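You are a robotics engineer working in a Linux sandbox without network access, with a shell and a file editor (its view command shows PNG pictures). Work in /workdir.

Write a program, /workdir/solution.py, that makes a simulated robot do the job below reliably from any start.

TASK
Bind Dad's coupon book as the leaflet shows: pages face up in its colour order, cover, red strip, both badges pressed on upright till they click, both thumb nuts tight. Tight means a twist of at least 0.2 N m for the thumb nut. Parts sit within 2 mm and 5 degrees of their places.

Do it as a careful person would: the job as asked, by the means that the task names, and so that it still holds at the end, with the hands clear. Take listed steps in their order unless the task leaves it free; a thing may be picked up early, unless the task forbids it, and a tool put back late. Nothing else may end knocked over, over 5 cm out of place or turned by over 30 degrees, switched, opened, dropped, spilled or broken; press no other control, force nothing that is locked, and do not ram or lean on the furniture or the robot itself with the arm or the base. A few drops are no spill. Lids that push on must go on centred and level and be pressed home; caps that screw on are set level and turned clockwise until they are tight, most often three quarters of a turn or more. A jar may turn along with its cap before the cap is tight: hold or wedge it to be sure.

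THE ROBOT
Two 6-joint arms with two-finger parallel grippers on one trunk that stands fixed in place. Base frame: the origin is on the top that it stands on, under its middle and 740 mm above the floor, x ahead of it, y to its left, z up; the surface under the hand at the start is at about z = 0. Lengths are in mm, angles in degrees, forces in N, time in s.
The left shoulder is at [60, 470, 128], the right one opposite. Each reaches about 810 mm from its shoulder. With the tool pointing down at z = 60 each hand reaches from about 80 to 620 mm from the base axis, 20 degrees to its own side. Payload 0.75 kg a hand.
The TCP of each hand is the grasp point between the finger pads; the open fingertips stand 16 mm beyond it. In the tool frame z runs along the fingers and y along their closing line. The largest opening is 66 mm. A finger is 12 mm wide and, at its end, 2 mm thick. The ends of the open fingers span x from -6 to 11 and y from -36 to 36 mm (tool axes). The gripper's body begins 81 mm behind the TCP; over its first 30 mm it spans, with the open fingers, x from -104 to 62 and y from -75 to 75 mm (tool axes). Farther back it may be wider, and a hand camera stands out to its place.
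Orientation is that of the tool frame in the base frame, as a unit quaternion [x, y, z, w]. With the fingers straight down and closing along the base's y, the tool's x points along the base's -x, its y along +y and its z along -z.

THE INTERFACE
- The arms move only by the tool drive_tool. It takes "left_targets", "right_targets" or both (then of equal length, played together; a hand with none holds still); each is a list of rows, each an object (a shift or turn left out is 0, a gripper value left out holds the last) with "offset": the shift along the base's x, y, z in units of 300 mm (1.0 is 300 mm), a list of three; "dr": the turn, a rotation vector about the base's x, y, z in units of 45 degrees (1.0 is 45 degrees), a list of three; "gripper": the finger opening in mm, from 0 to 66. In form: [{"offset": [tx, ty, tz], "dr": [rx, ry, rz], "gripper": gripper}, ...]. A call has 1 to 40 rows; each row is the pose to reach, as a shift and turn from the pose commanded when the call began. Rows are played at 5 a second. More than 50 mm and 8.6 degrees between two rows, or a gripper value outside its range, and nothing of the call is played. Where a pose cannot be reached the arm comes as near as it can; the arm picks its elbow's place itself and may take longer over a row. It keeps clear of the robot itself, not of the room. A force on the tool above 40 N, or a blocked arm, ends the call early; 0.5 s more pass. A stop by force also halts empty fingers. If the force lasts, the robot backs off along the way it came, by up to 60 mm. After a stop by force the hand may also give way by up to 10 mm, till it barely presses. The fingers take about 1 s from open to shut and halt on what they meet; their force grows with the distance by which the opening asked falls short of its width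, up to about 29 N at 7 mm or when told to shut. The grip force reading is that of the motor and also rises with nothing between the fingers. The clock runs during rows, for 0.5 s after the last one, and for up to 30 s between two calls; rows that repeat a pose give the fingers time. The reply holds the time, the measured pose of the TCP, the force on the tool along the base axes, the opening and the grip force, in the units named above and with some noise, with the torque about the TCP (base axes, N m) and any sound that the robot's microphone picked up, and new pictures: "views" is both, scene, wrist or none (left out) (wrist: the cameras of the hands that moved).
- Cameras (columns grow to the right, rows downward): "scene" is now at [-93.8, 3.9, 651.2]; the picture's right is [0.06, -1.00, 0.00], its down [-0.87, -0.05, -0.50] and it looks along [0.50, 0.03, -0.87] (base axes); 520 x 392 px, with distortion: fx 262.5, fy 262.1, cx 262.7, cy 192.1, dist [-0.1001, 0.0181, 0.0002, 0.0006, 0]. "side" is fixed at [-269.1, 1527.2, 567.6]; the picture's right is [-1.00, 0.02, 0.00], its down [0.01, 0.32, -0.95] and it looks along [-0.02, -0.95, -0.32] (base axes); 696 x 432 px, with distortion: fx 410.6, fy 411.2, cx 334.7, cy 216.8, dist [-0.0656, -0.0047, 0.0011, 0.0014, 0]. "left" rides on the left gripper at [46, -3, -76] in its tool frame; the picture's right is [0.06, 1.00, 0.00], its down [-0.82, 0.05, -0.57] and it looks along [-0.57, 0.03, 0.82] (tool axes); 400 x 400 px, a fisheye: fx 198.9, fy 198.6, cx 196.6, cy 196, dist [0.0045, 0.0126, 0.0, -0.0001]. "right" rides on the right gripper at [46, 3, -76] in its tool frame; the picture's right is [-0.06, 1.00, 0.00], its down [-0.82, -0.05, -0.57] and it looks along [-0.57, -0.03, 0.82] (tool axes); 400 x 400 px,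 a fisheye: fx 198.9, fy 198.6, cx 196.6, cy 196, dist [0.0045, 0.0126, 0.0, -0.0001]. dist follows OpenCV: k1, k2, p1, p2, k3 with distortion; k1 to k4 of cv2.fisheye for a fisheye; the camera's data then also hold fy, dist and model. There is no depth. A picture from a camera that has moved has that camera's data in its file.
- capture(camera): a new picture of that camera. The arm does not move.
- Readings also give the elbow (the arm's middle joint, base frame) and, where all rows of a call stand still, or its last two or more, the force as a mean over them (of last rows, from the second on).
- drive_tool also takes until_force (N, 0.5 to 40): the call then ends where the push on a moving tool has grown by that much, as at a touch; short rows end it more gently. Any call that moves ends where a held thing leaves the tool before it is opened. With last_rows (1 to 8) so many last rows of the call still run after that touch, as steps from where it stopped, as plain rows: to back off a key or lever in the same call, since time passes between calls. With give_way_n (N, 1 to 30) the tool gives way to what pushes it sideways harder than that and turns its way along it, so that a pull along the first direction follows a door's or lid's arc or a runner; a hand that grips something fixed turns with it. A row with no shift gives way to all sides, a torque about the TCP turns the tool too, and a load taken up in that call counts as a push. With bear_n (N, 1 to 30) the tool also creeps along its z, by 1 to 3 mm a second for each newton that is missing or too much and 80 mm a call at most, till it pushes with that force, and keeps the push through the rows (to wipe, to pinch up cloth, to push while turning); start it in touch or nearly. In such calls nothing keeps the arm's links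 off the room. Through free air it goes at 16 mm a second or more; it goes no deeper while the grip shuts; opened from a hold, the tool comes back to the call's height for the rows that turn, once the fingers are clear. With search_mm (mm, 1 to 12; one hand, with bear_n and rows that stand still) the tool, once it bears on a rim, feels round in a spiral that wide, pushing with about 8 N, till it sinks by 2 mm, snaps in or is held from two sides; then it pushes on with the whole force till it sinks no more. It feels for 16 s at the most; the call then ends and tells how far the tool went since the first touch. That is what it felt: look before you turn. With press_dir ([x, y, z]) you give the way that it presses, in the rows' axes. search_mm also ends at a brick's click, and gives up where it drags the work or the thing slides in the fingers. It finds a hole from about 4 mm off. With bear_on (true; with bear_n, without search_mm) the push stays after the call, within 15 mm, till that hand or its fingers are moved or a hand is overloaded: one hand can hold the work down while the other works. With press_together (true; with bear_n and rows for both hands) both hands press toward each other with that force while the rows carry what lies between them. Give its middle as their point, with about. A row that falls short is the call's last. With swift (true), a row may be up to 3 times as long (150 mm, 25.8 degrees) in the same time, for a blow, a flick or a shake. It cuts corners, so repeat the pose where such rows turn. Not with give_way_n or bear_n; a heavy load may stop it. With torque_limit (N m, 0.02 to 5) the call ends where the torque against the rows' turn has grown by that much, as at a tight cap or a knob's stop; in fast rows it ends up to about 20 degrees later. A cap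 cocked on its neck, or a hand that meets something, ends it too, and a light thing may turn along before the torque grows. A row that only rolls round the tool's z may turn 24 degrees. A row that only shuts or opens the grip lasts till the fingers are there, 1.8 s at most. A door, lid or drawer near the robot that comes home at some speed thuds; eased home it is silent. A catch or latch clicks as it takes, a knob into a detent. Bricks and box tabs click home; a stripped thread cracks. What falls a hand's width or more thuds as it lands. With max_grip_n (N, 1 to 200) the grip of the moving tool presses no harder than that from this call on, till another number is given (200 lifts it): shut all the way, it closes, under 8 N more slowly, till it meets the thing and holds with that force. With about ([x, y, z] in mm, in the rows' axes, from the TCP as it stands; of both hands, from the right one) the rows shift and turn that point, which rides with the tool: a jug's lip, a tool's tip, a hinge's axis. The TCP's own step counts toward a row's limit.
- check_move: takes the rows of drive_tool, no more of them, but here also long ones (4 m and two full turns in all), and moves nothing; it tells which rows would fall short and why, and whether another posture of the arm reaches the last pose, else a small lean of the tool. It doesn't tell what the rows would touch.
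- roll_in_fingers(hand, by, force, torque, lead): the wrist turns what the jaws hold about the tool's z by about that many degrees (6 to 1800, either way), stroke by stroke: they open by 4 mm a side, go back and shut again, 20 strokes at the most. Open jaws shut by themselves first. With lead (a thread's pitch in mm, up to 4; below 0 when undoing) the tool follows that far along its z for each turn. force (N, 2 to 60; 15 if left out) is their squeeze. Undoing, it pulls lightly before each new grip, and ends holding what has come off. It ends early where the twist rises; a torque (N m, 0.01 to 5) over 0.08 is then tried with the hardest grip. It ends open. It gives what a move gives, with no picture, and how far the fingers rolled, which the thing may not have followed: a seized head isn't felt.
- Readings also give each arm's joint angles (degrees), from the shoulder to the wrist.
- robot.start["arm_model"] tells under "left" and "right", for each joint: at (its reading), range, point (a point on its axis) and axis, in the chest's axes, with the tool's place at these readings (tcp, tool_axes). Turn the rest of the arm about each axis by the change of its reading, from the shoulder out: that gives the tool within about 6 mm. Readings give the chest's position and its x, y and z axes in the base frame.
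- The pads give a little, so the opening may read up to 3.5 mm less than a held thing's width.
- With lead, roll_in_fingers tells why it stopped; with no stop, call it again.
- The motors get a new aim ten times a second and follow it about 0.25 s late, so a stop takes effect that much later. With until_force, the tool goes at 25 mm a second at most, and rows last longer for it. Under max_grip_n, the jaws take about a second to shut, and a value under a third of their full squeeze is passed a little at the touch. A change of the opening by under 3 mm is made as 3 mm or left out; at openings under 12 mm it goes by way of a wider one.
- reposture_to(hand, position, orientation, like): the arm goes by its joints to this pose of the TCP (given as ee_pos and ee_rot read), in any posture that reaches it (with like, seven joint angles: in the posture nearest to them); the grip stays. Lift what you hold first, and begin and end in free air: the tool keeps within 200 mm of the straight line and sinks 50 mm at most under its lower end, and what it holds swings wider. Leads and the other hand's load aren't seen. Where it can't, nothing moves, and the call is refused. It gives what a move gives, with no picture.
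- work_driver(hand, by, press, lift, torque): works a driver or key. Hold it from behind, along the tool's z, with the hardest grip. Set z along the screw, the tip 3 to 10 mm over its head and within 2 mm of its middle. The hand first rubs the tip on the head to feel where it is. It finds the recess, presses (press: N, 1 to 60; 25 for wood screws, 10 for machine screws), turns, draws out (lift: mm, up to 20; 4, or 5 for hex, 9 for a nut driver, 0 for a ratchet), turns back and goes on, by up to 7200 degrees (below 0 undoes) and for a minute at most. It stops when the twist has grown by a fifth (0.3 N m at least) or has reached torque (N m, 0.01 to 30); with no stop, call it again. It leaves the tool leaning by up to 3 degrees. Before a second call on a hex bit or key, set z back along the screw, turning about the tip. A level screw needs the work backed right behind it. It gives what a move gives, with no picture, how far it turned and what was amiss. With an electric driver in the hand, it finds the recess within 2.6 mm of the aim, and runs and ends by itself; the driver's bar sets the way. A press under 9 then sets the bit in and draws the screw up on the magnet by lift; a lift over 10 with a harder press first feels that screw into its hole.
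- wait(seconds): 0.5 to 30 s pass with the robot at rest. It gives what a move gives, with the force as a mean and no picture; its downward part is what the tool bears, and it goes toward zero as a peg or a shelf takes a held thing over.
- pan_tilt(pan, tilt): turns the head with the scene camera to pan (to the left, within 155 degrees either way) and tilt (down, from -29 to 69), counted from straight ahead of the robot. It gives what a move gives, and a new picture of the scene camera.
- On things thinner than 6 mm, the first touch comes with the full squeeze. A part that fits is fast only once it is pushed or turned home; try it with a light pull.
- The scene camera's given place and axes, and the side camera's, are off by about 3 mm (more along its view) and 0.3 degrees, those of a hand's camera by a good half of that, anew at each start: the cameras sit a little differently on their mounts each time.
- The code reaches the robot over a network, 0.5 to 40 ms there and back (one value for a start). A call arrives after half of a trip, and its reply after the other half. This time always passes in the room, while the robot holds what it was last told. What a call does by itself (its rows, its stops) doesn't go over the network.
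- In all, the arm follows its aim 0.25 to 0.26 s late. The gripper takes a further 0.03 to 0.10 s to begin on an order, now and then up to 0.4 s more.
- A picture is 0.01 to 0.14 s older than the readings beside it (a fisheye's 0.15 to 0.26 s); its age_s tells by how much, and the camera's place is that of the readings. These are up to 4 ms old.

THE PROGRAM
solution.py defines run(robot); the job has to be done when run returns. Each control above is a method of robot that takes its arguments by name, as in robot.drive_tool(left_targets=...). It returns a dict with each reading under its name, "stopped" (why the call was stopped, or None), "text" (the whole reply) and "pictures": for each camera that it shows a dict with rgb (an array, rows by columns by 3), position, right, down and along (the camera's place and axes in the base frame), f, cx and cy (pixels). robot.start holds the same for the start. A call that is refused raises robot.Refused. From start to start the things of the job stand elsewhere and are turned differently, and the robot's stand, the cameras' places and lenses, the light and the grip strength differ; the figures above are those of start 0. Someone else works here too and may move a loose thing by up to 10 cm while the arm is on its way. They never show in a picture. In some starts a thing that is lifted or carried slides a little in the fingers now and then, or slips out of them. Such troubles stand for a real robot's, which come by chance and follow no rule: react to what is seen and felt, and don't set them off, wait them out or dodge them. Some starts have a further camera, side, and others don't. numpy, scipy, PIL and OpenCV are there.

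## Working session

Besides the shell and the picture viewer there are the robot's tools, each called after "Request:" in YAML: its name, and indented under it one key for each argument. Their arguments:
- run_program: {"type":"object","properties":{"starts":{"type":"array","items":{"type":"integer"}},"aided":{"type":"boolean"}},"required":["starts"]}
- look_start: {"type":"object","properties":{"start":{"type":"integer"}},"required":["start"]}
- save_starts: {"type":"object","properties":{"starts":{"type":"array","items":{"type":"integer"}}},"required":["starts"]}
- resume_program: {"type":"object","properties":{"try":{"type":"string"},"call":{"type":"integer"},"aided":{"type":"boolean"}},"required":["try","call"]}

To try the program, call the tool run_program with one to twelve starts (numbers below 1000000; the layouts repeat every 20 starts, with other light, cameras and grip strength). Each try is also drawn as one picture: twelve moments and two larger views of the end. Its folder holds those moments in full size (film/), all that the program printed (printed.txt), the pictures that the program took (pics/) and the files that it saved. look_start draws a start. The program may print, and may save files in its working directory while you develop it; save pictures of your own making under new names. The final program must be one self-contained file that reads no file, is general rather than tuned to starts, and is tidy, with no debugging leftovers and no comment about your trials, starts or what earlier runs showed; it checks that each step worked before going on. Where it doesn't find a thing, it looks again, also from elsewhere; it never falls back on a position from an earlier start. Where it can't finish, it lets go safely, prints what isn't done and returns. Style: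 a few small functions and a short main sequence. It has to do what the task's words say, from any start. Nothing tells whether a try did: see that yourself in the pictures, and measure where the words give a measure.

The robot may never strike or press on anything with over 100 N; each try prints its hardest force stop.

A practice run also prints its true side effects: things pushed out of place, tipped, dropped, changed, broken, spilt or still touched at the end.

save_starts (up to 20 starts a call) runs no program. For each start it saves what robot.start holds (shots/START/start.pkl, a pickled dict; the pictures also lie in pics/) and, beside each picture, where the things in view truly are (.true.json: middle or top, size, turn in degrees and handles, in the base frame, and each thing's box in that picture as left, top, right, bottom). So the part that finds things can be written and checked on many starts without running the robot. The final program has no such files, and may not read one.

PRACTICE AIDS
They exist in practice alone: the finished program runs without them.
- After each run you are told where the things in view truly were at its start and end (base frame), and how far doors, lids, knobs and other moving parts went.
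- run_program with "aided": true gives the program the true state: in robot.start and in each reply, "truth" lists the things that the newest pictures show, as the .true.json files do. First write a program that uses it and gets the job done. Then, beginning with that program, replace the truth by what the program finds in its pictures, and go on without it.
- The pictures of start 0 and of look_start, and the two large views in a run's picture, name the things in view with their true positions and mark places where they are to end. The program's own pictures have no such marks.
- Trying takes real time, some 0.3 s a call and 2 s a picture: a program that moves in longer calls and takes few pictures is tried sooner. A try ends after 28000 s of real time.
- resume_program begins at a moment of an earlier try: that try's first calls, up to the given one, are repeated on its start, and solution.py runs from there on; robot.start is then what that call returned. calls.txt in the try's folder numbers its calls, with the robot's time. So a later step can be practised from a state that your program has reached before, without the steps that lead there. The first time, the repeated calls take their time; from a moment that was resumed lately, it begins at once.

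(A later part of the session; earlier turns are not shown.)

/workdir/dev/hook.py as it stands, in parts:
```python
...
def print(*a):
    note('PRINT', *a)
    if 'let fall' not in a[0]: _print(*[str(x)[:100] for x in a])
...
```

```bash
cd /workdir && python3 - <<'EOF'
import numpy as np, glob, cv2
T={154:"238 -17 172;238 -18 172;238 -18 173;237 -17 173;237 -17 173;237 -18 172;238 -18 173;243 -19 173;241 -38 173;299 -14 173;191 0 172;286 -44;197 -32",
155:"236 -27 173;236 -26 173;236 -27 173;237 -27 173;237 -26 173;237 -27 173;237 -27 173;243 -28 173;240 -47 174;298 -23 173;191 -10 174;285 -52;195 -42",
156:"236 -8 172;237 -8 172;237 -9 172;236 -8 172;237 -9 173;237 -9 173;237 -9 173;242 -9 173;240 -29 173;297 -4 175;190 9 173;284 -35;195 -23",
157:"239 4 169;239 4 169;239 4 169;239 3 169;239 3 169;240 3 169;240 3 169;246 2 169;242 -17 170;301 3 169;195 24 169;285 -26;197 -8",
158:"241 -8 167;241 -8 167;242 -8 167;242 -8 167;242 -8 167;242 -9 167;242 -9 167;248 -10 167;244 -29 168;303 -11 168;198 13 167;287 -39;199 -19",
159:"233 -13 177;232 -13 177;232 -13 177;232 -13 177;232 -13 177;233 -14 177;233 -13 177;239 -14 177;238 -33 178;294 -5 178;186 1 176;283 -36;193 -31",
160:"233 -7 179;233 -7 179;233 -7 179;232 -7 179;233 -7 179;233 -7 179;233 -8 179;239 -8 179;239 -27 179;293 3 179;185 5 180;283 -28;193 -26",
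161:"234 -3 178;235 -2 178;235 -2 179;235 -3 179;235 -2 178;235 -3 178;235 -3 178;241 -3 179;240 -23 179;295 9 179;187 10 178;285 -24;195 -22",
162:"235 -2 173;235 -2 172;235 -2 172;235 -2 173;235 -3 173;235 -3 173;235 -2 172;241 -3 173;237 -22 173;296 2 175;189 15 174;283 -28;193 -17",
163:"222 -16 176;222 -16 176;222 -16 176;222 -16 176;222 -15 176;223 -16 176;223 -16 175;229 -17 176;228 -36 176;284 -8 176;176 -1 175;272 -39;182 -33",
165:"242 -14 160;242 -14 160;242 -15 160;241 -14 160;242 -13 160;242 -15 160;243 -14 160;248 -17 160;241 -35 161;303 -24 161;201 12 159;283 -50;198 -20",
167:"238 -26 175;238 -26 175;238 -26 175;238 -26 175;238 -27 175;238 -27 175;238 -27 176;244 -27 176;243 -46 176;299 -20 174;191 -11 176;287 -51;198 -43"}
seat=np.array([(0,0)]*7+[(-6,0),(-6,20),(-60,-12),(48,-12),(-51,20),(39,20)])
for s,t in T.items():
    P=[list(map(float,x.split())) for x in t.split(';')]; a=np.radians(P[0][2]); R=np.array([[np.cos(a),-np.sin(a)],[np.sin(a),np.cos(a)]])
    d=np.linalg.norm((np.array([p[:2] for p in P])-P[0][:2])@R-seat,axis=1)
    print(s,'max offset %.1f mm (part %d)'%(d.max(),d.argmax()),'max turn',max(abs(p[2]-P[0][2]) for p in P if len(p)>2))
ims=[]
for s in T:
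    f=sorted(glob.glob(f'runs/056_start{s}/pics/*.png'),key=lambda f:int(f.split('/')[-1].split('_')[0]))
    im=cv2.imread(f[-2])[:300]; cv2.putText(im,str(s),(5,20),0,.7,(0,255,255)); ims.append(im[:, :400])
print(len(f),f[-1])
cv2.imwrite('v/final056.png',np.vstack([np.hstack(ims[i:i+4]) for i in (0,4,8)]))
EOF
cmp solution.py old/solution_056_final.py
```

```text
154 max offset 1.9 mm (part 10) max turn 1.0
155 max offset 1.4 mm (part 4) max turn 1.0
156 max offset 1.6 mm (part 10) max turn 3.0
157 max offset 1.6 mm (part 9) max turn 1.0
158 max offset 1.8 mm (part 10) max turn 1.0
159 max offset 1.0 mm (part 1) max turn 1.0
160 max offset 1.0 mm (part 3) max turn 1.0
161 max offset 2.2 mm (part 9) max turn 1.0
162 max offset 1.6 mm (part 8) max turn 2.0
163 max offset 1.5 mm (part 8) max turn 1.0
165 max offset 1.7 mm (part 10) max turn 1.0
167 max offset 1.2 mm (part 10) max turn 1.0
219 runs/056_start167/pics/1222_right.png
```

View /workdir/v/final056.png

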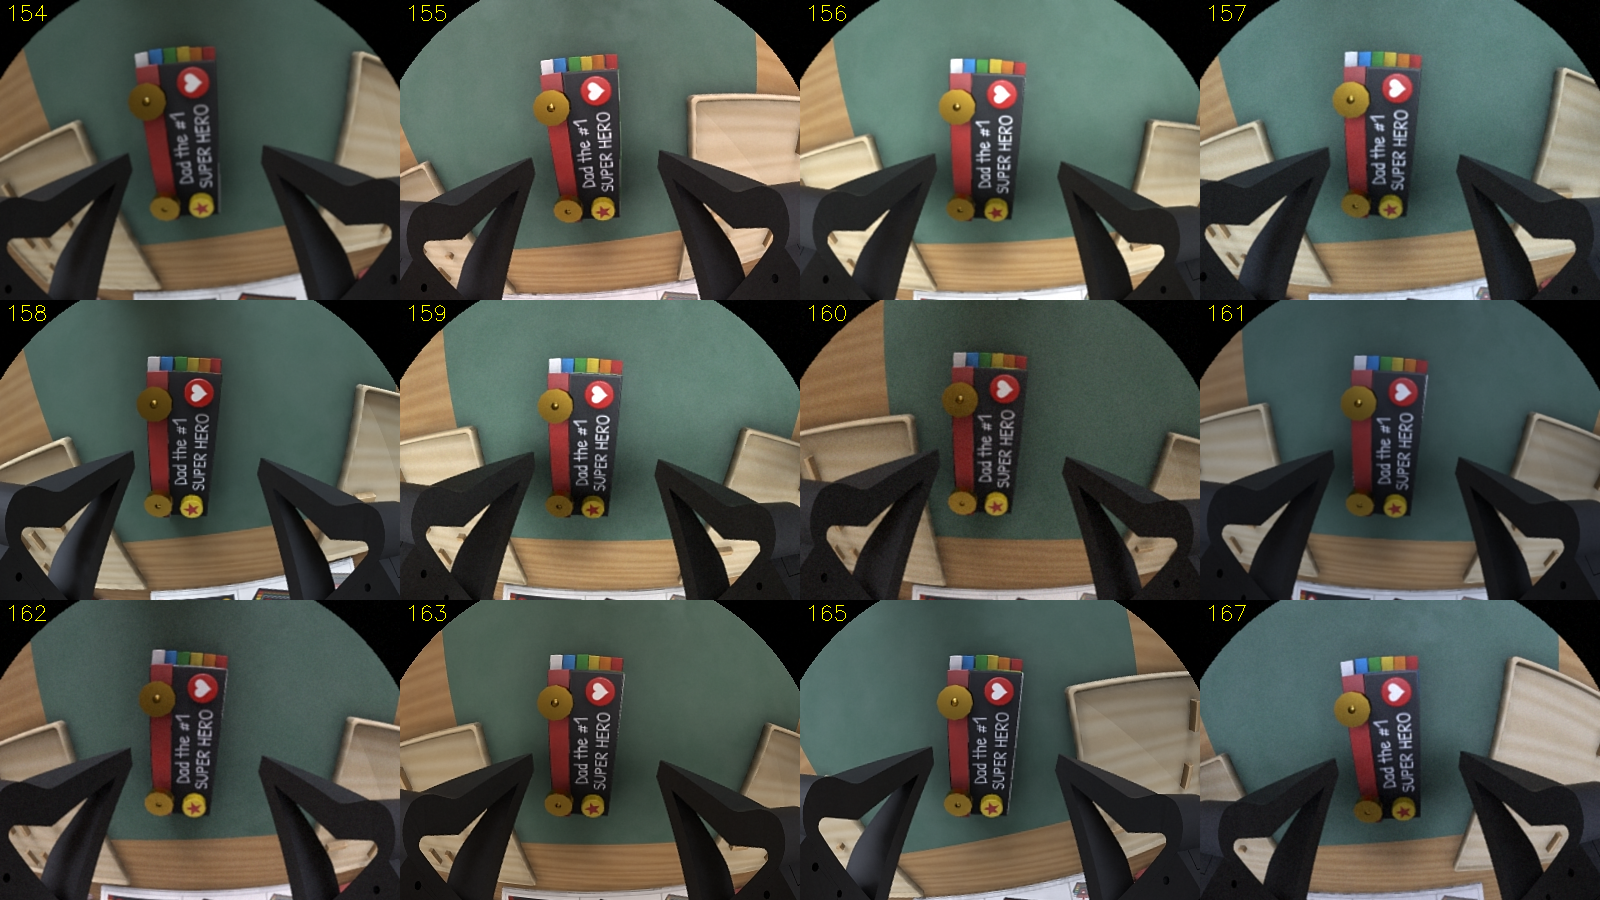

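View /workdir/runs/056_start158/film.png

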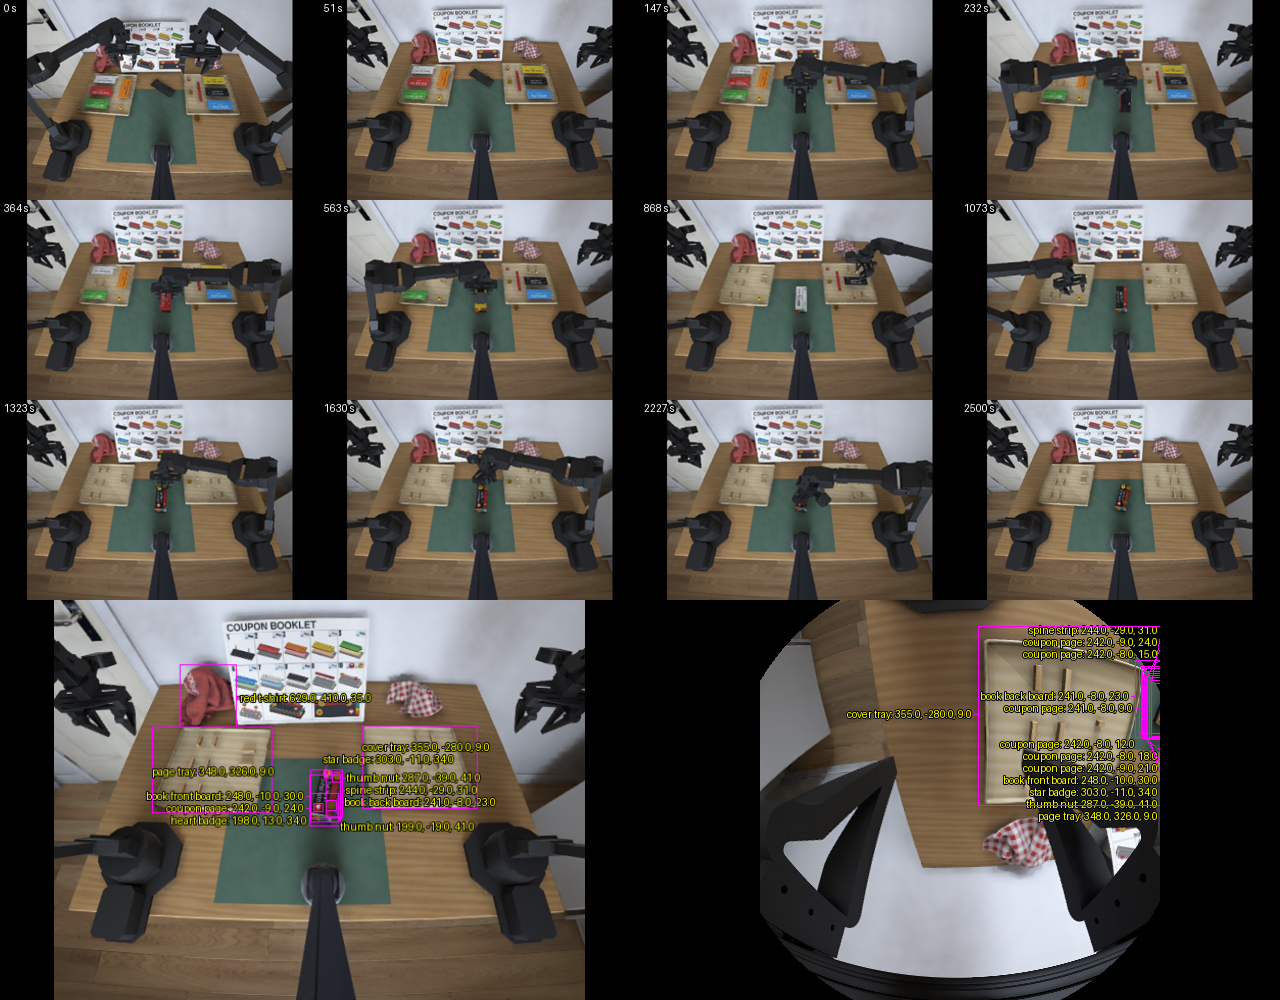

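```bash
cd /workdir && grep -n -i "stop" runs/056_start158/calls.txt | cut -c1-160 | head; python3 - <<'EOF'
import numpy as np, glob, cv2
a=np.radians(179); R=np.array([[np.cos(a),-np.sin(a)],[np.sin(a),np.cos(a)]])
print('161 star off its stud on the cover', np.linalg.norm((np.array([295,9])-(241,-3))@R-(-54,-12)))
f=sorted(glob.glob('runs/056_start158/pics/*.png'),key=lambda f:int(f.split('/')[-1].split('_')[0]))
g=[x for x in f if 80<=int(x.split('/')[-1].split('_')[0])<=150]
print([x.split('/')[-1] for x in g])
ims=[]
for x in g[:12]:
    im=cv2.imread(x)[:300,:400].copy(); cv2.putText(im,x.split('/')[-1],(5,20),0,.6,(0,255,255)); ims.append(im)
cv2.imwrite('v/stop158.png',np.vstack([np.hstack(ims[i:i+4]) for i in (0,4,8)]))
EOF
```

```text
161 star off its stud on the cover 0.965456183824833
['082_left.png', '084_left.png', '087_left.png', '089_left.png', '093_left.png', '104_left.png', '112_left.png', '114_left.png', '131_left.png', '133_left.png', '135_left.png', '138_left.png', '141_left.png']
```

View /workdir/v/stop158.png

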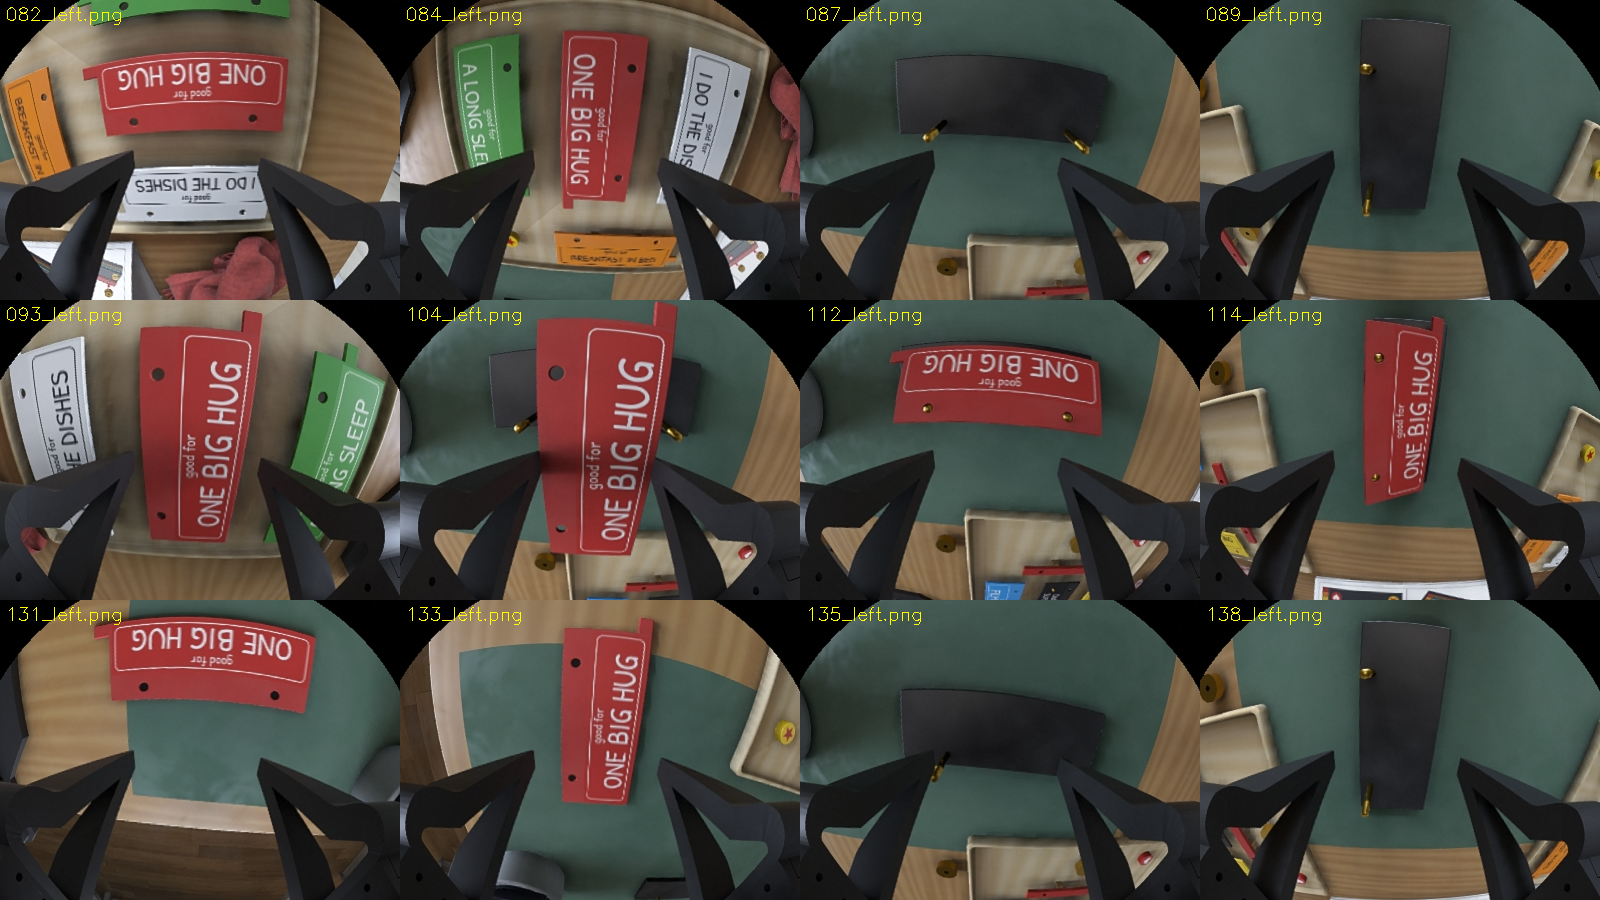

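```bash
cd /workdir && python3 - <<'EOF'
import numpy as np, glob, cv2
f=sorted(glob.glob('runs/056_start158/pics/*.png'),key=lambda f:int(f.split('/')[-1].split('_')[0]))
g=[x for x in f if 141<=int(x.split('/')[-1].split('_')[0])]
ims=[]
for x in g[:8]:
    im=cv2.imread(x)[:300,:400].copy(); cv2.putText(im,x.split('/')[-1],(5,20),0,.6,(0,255,255)); ims.append(im)
cv2.imwrite('v/stop158b.png',np.vstack([np.hstack(ims[i:i+4]) for i in (0,4)]))
EOF
cmp solution.py runs/056_start158/solution.py && echo "solution.py is the tested file"
```

```text
solution.py is the tested file
```

View /workdir/v/stop158b.png

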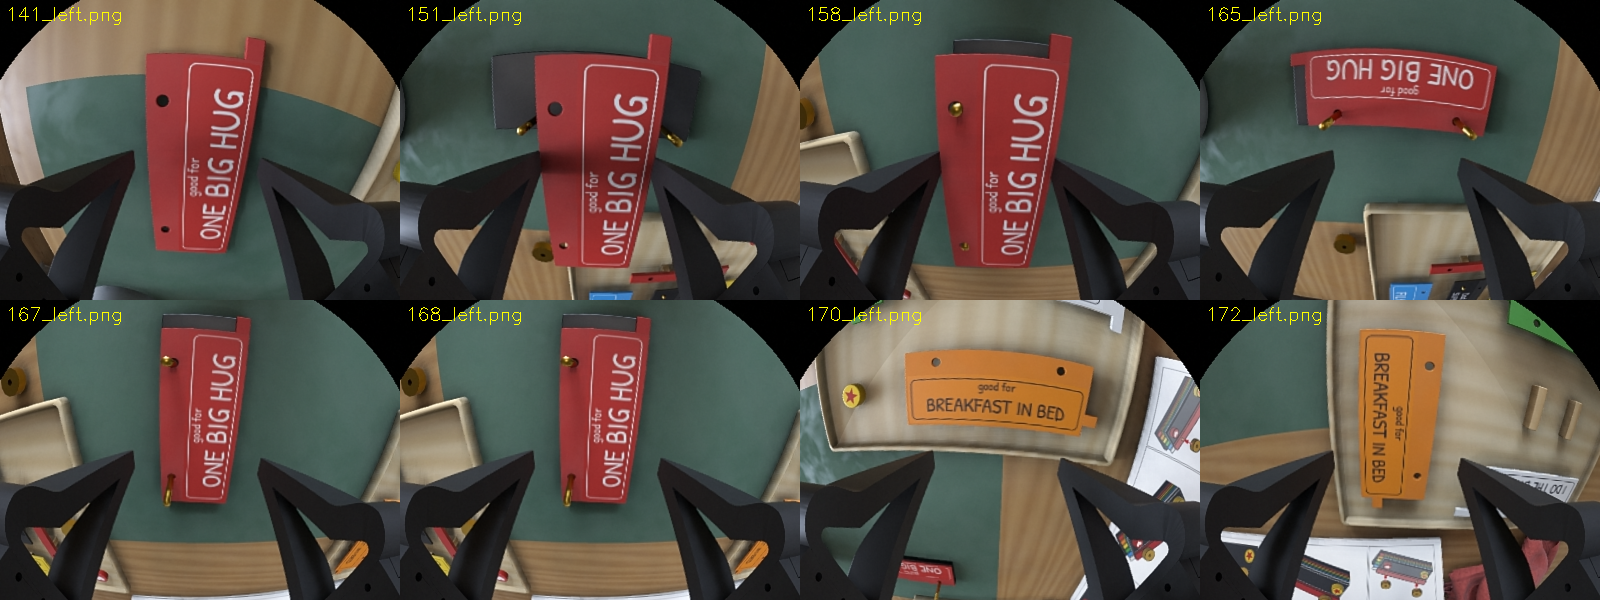

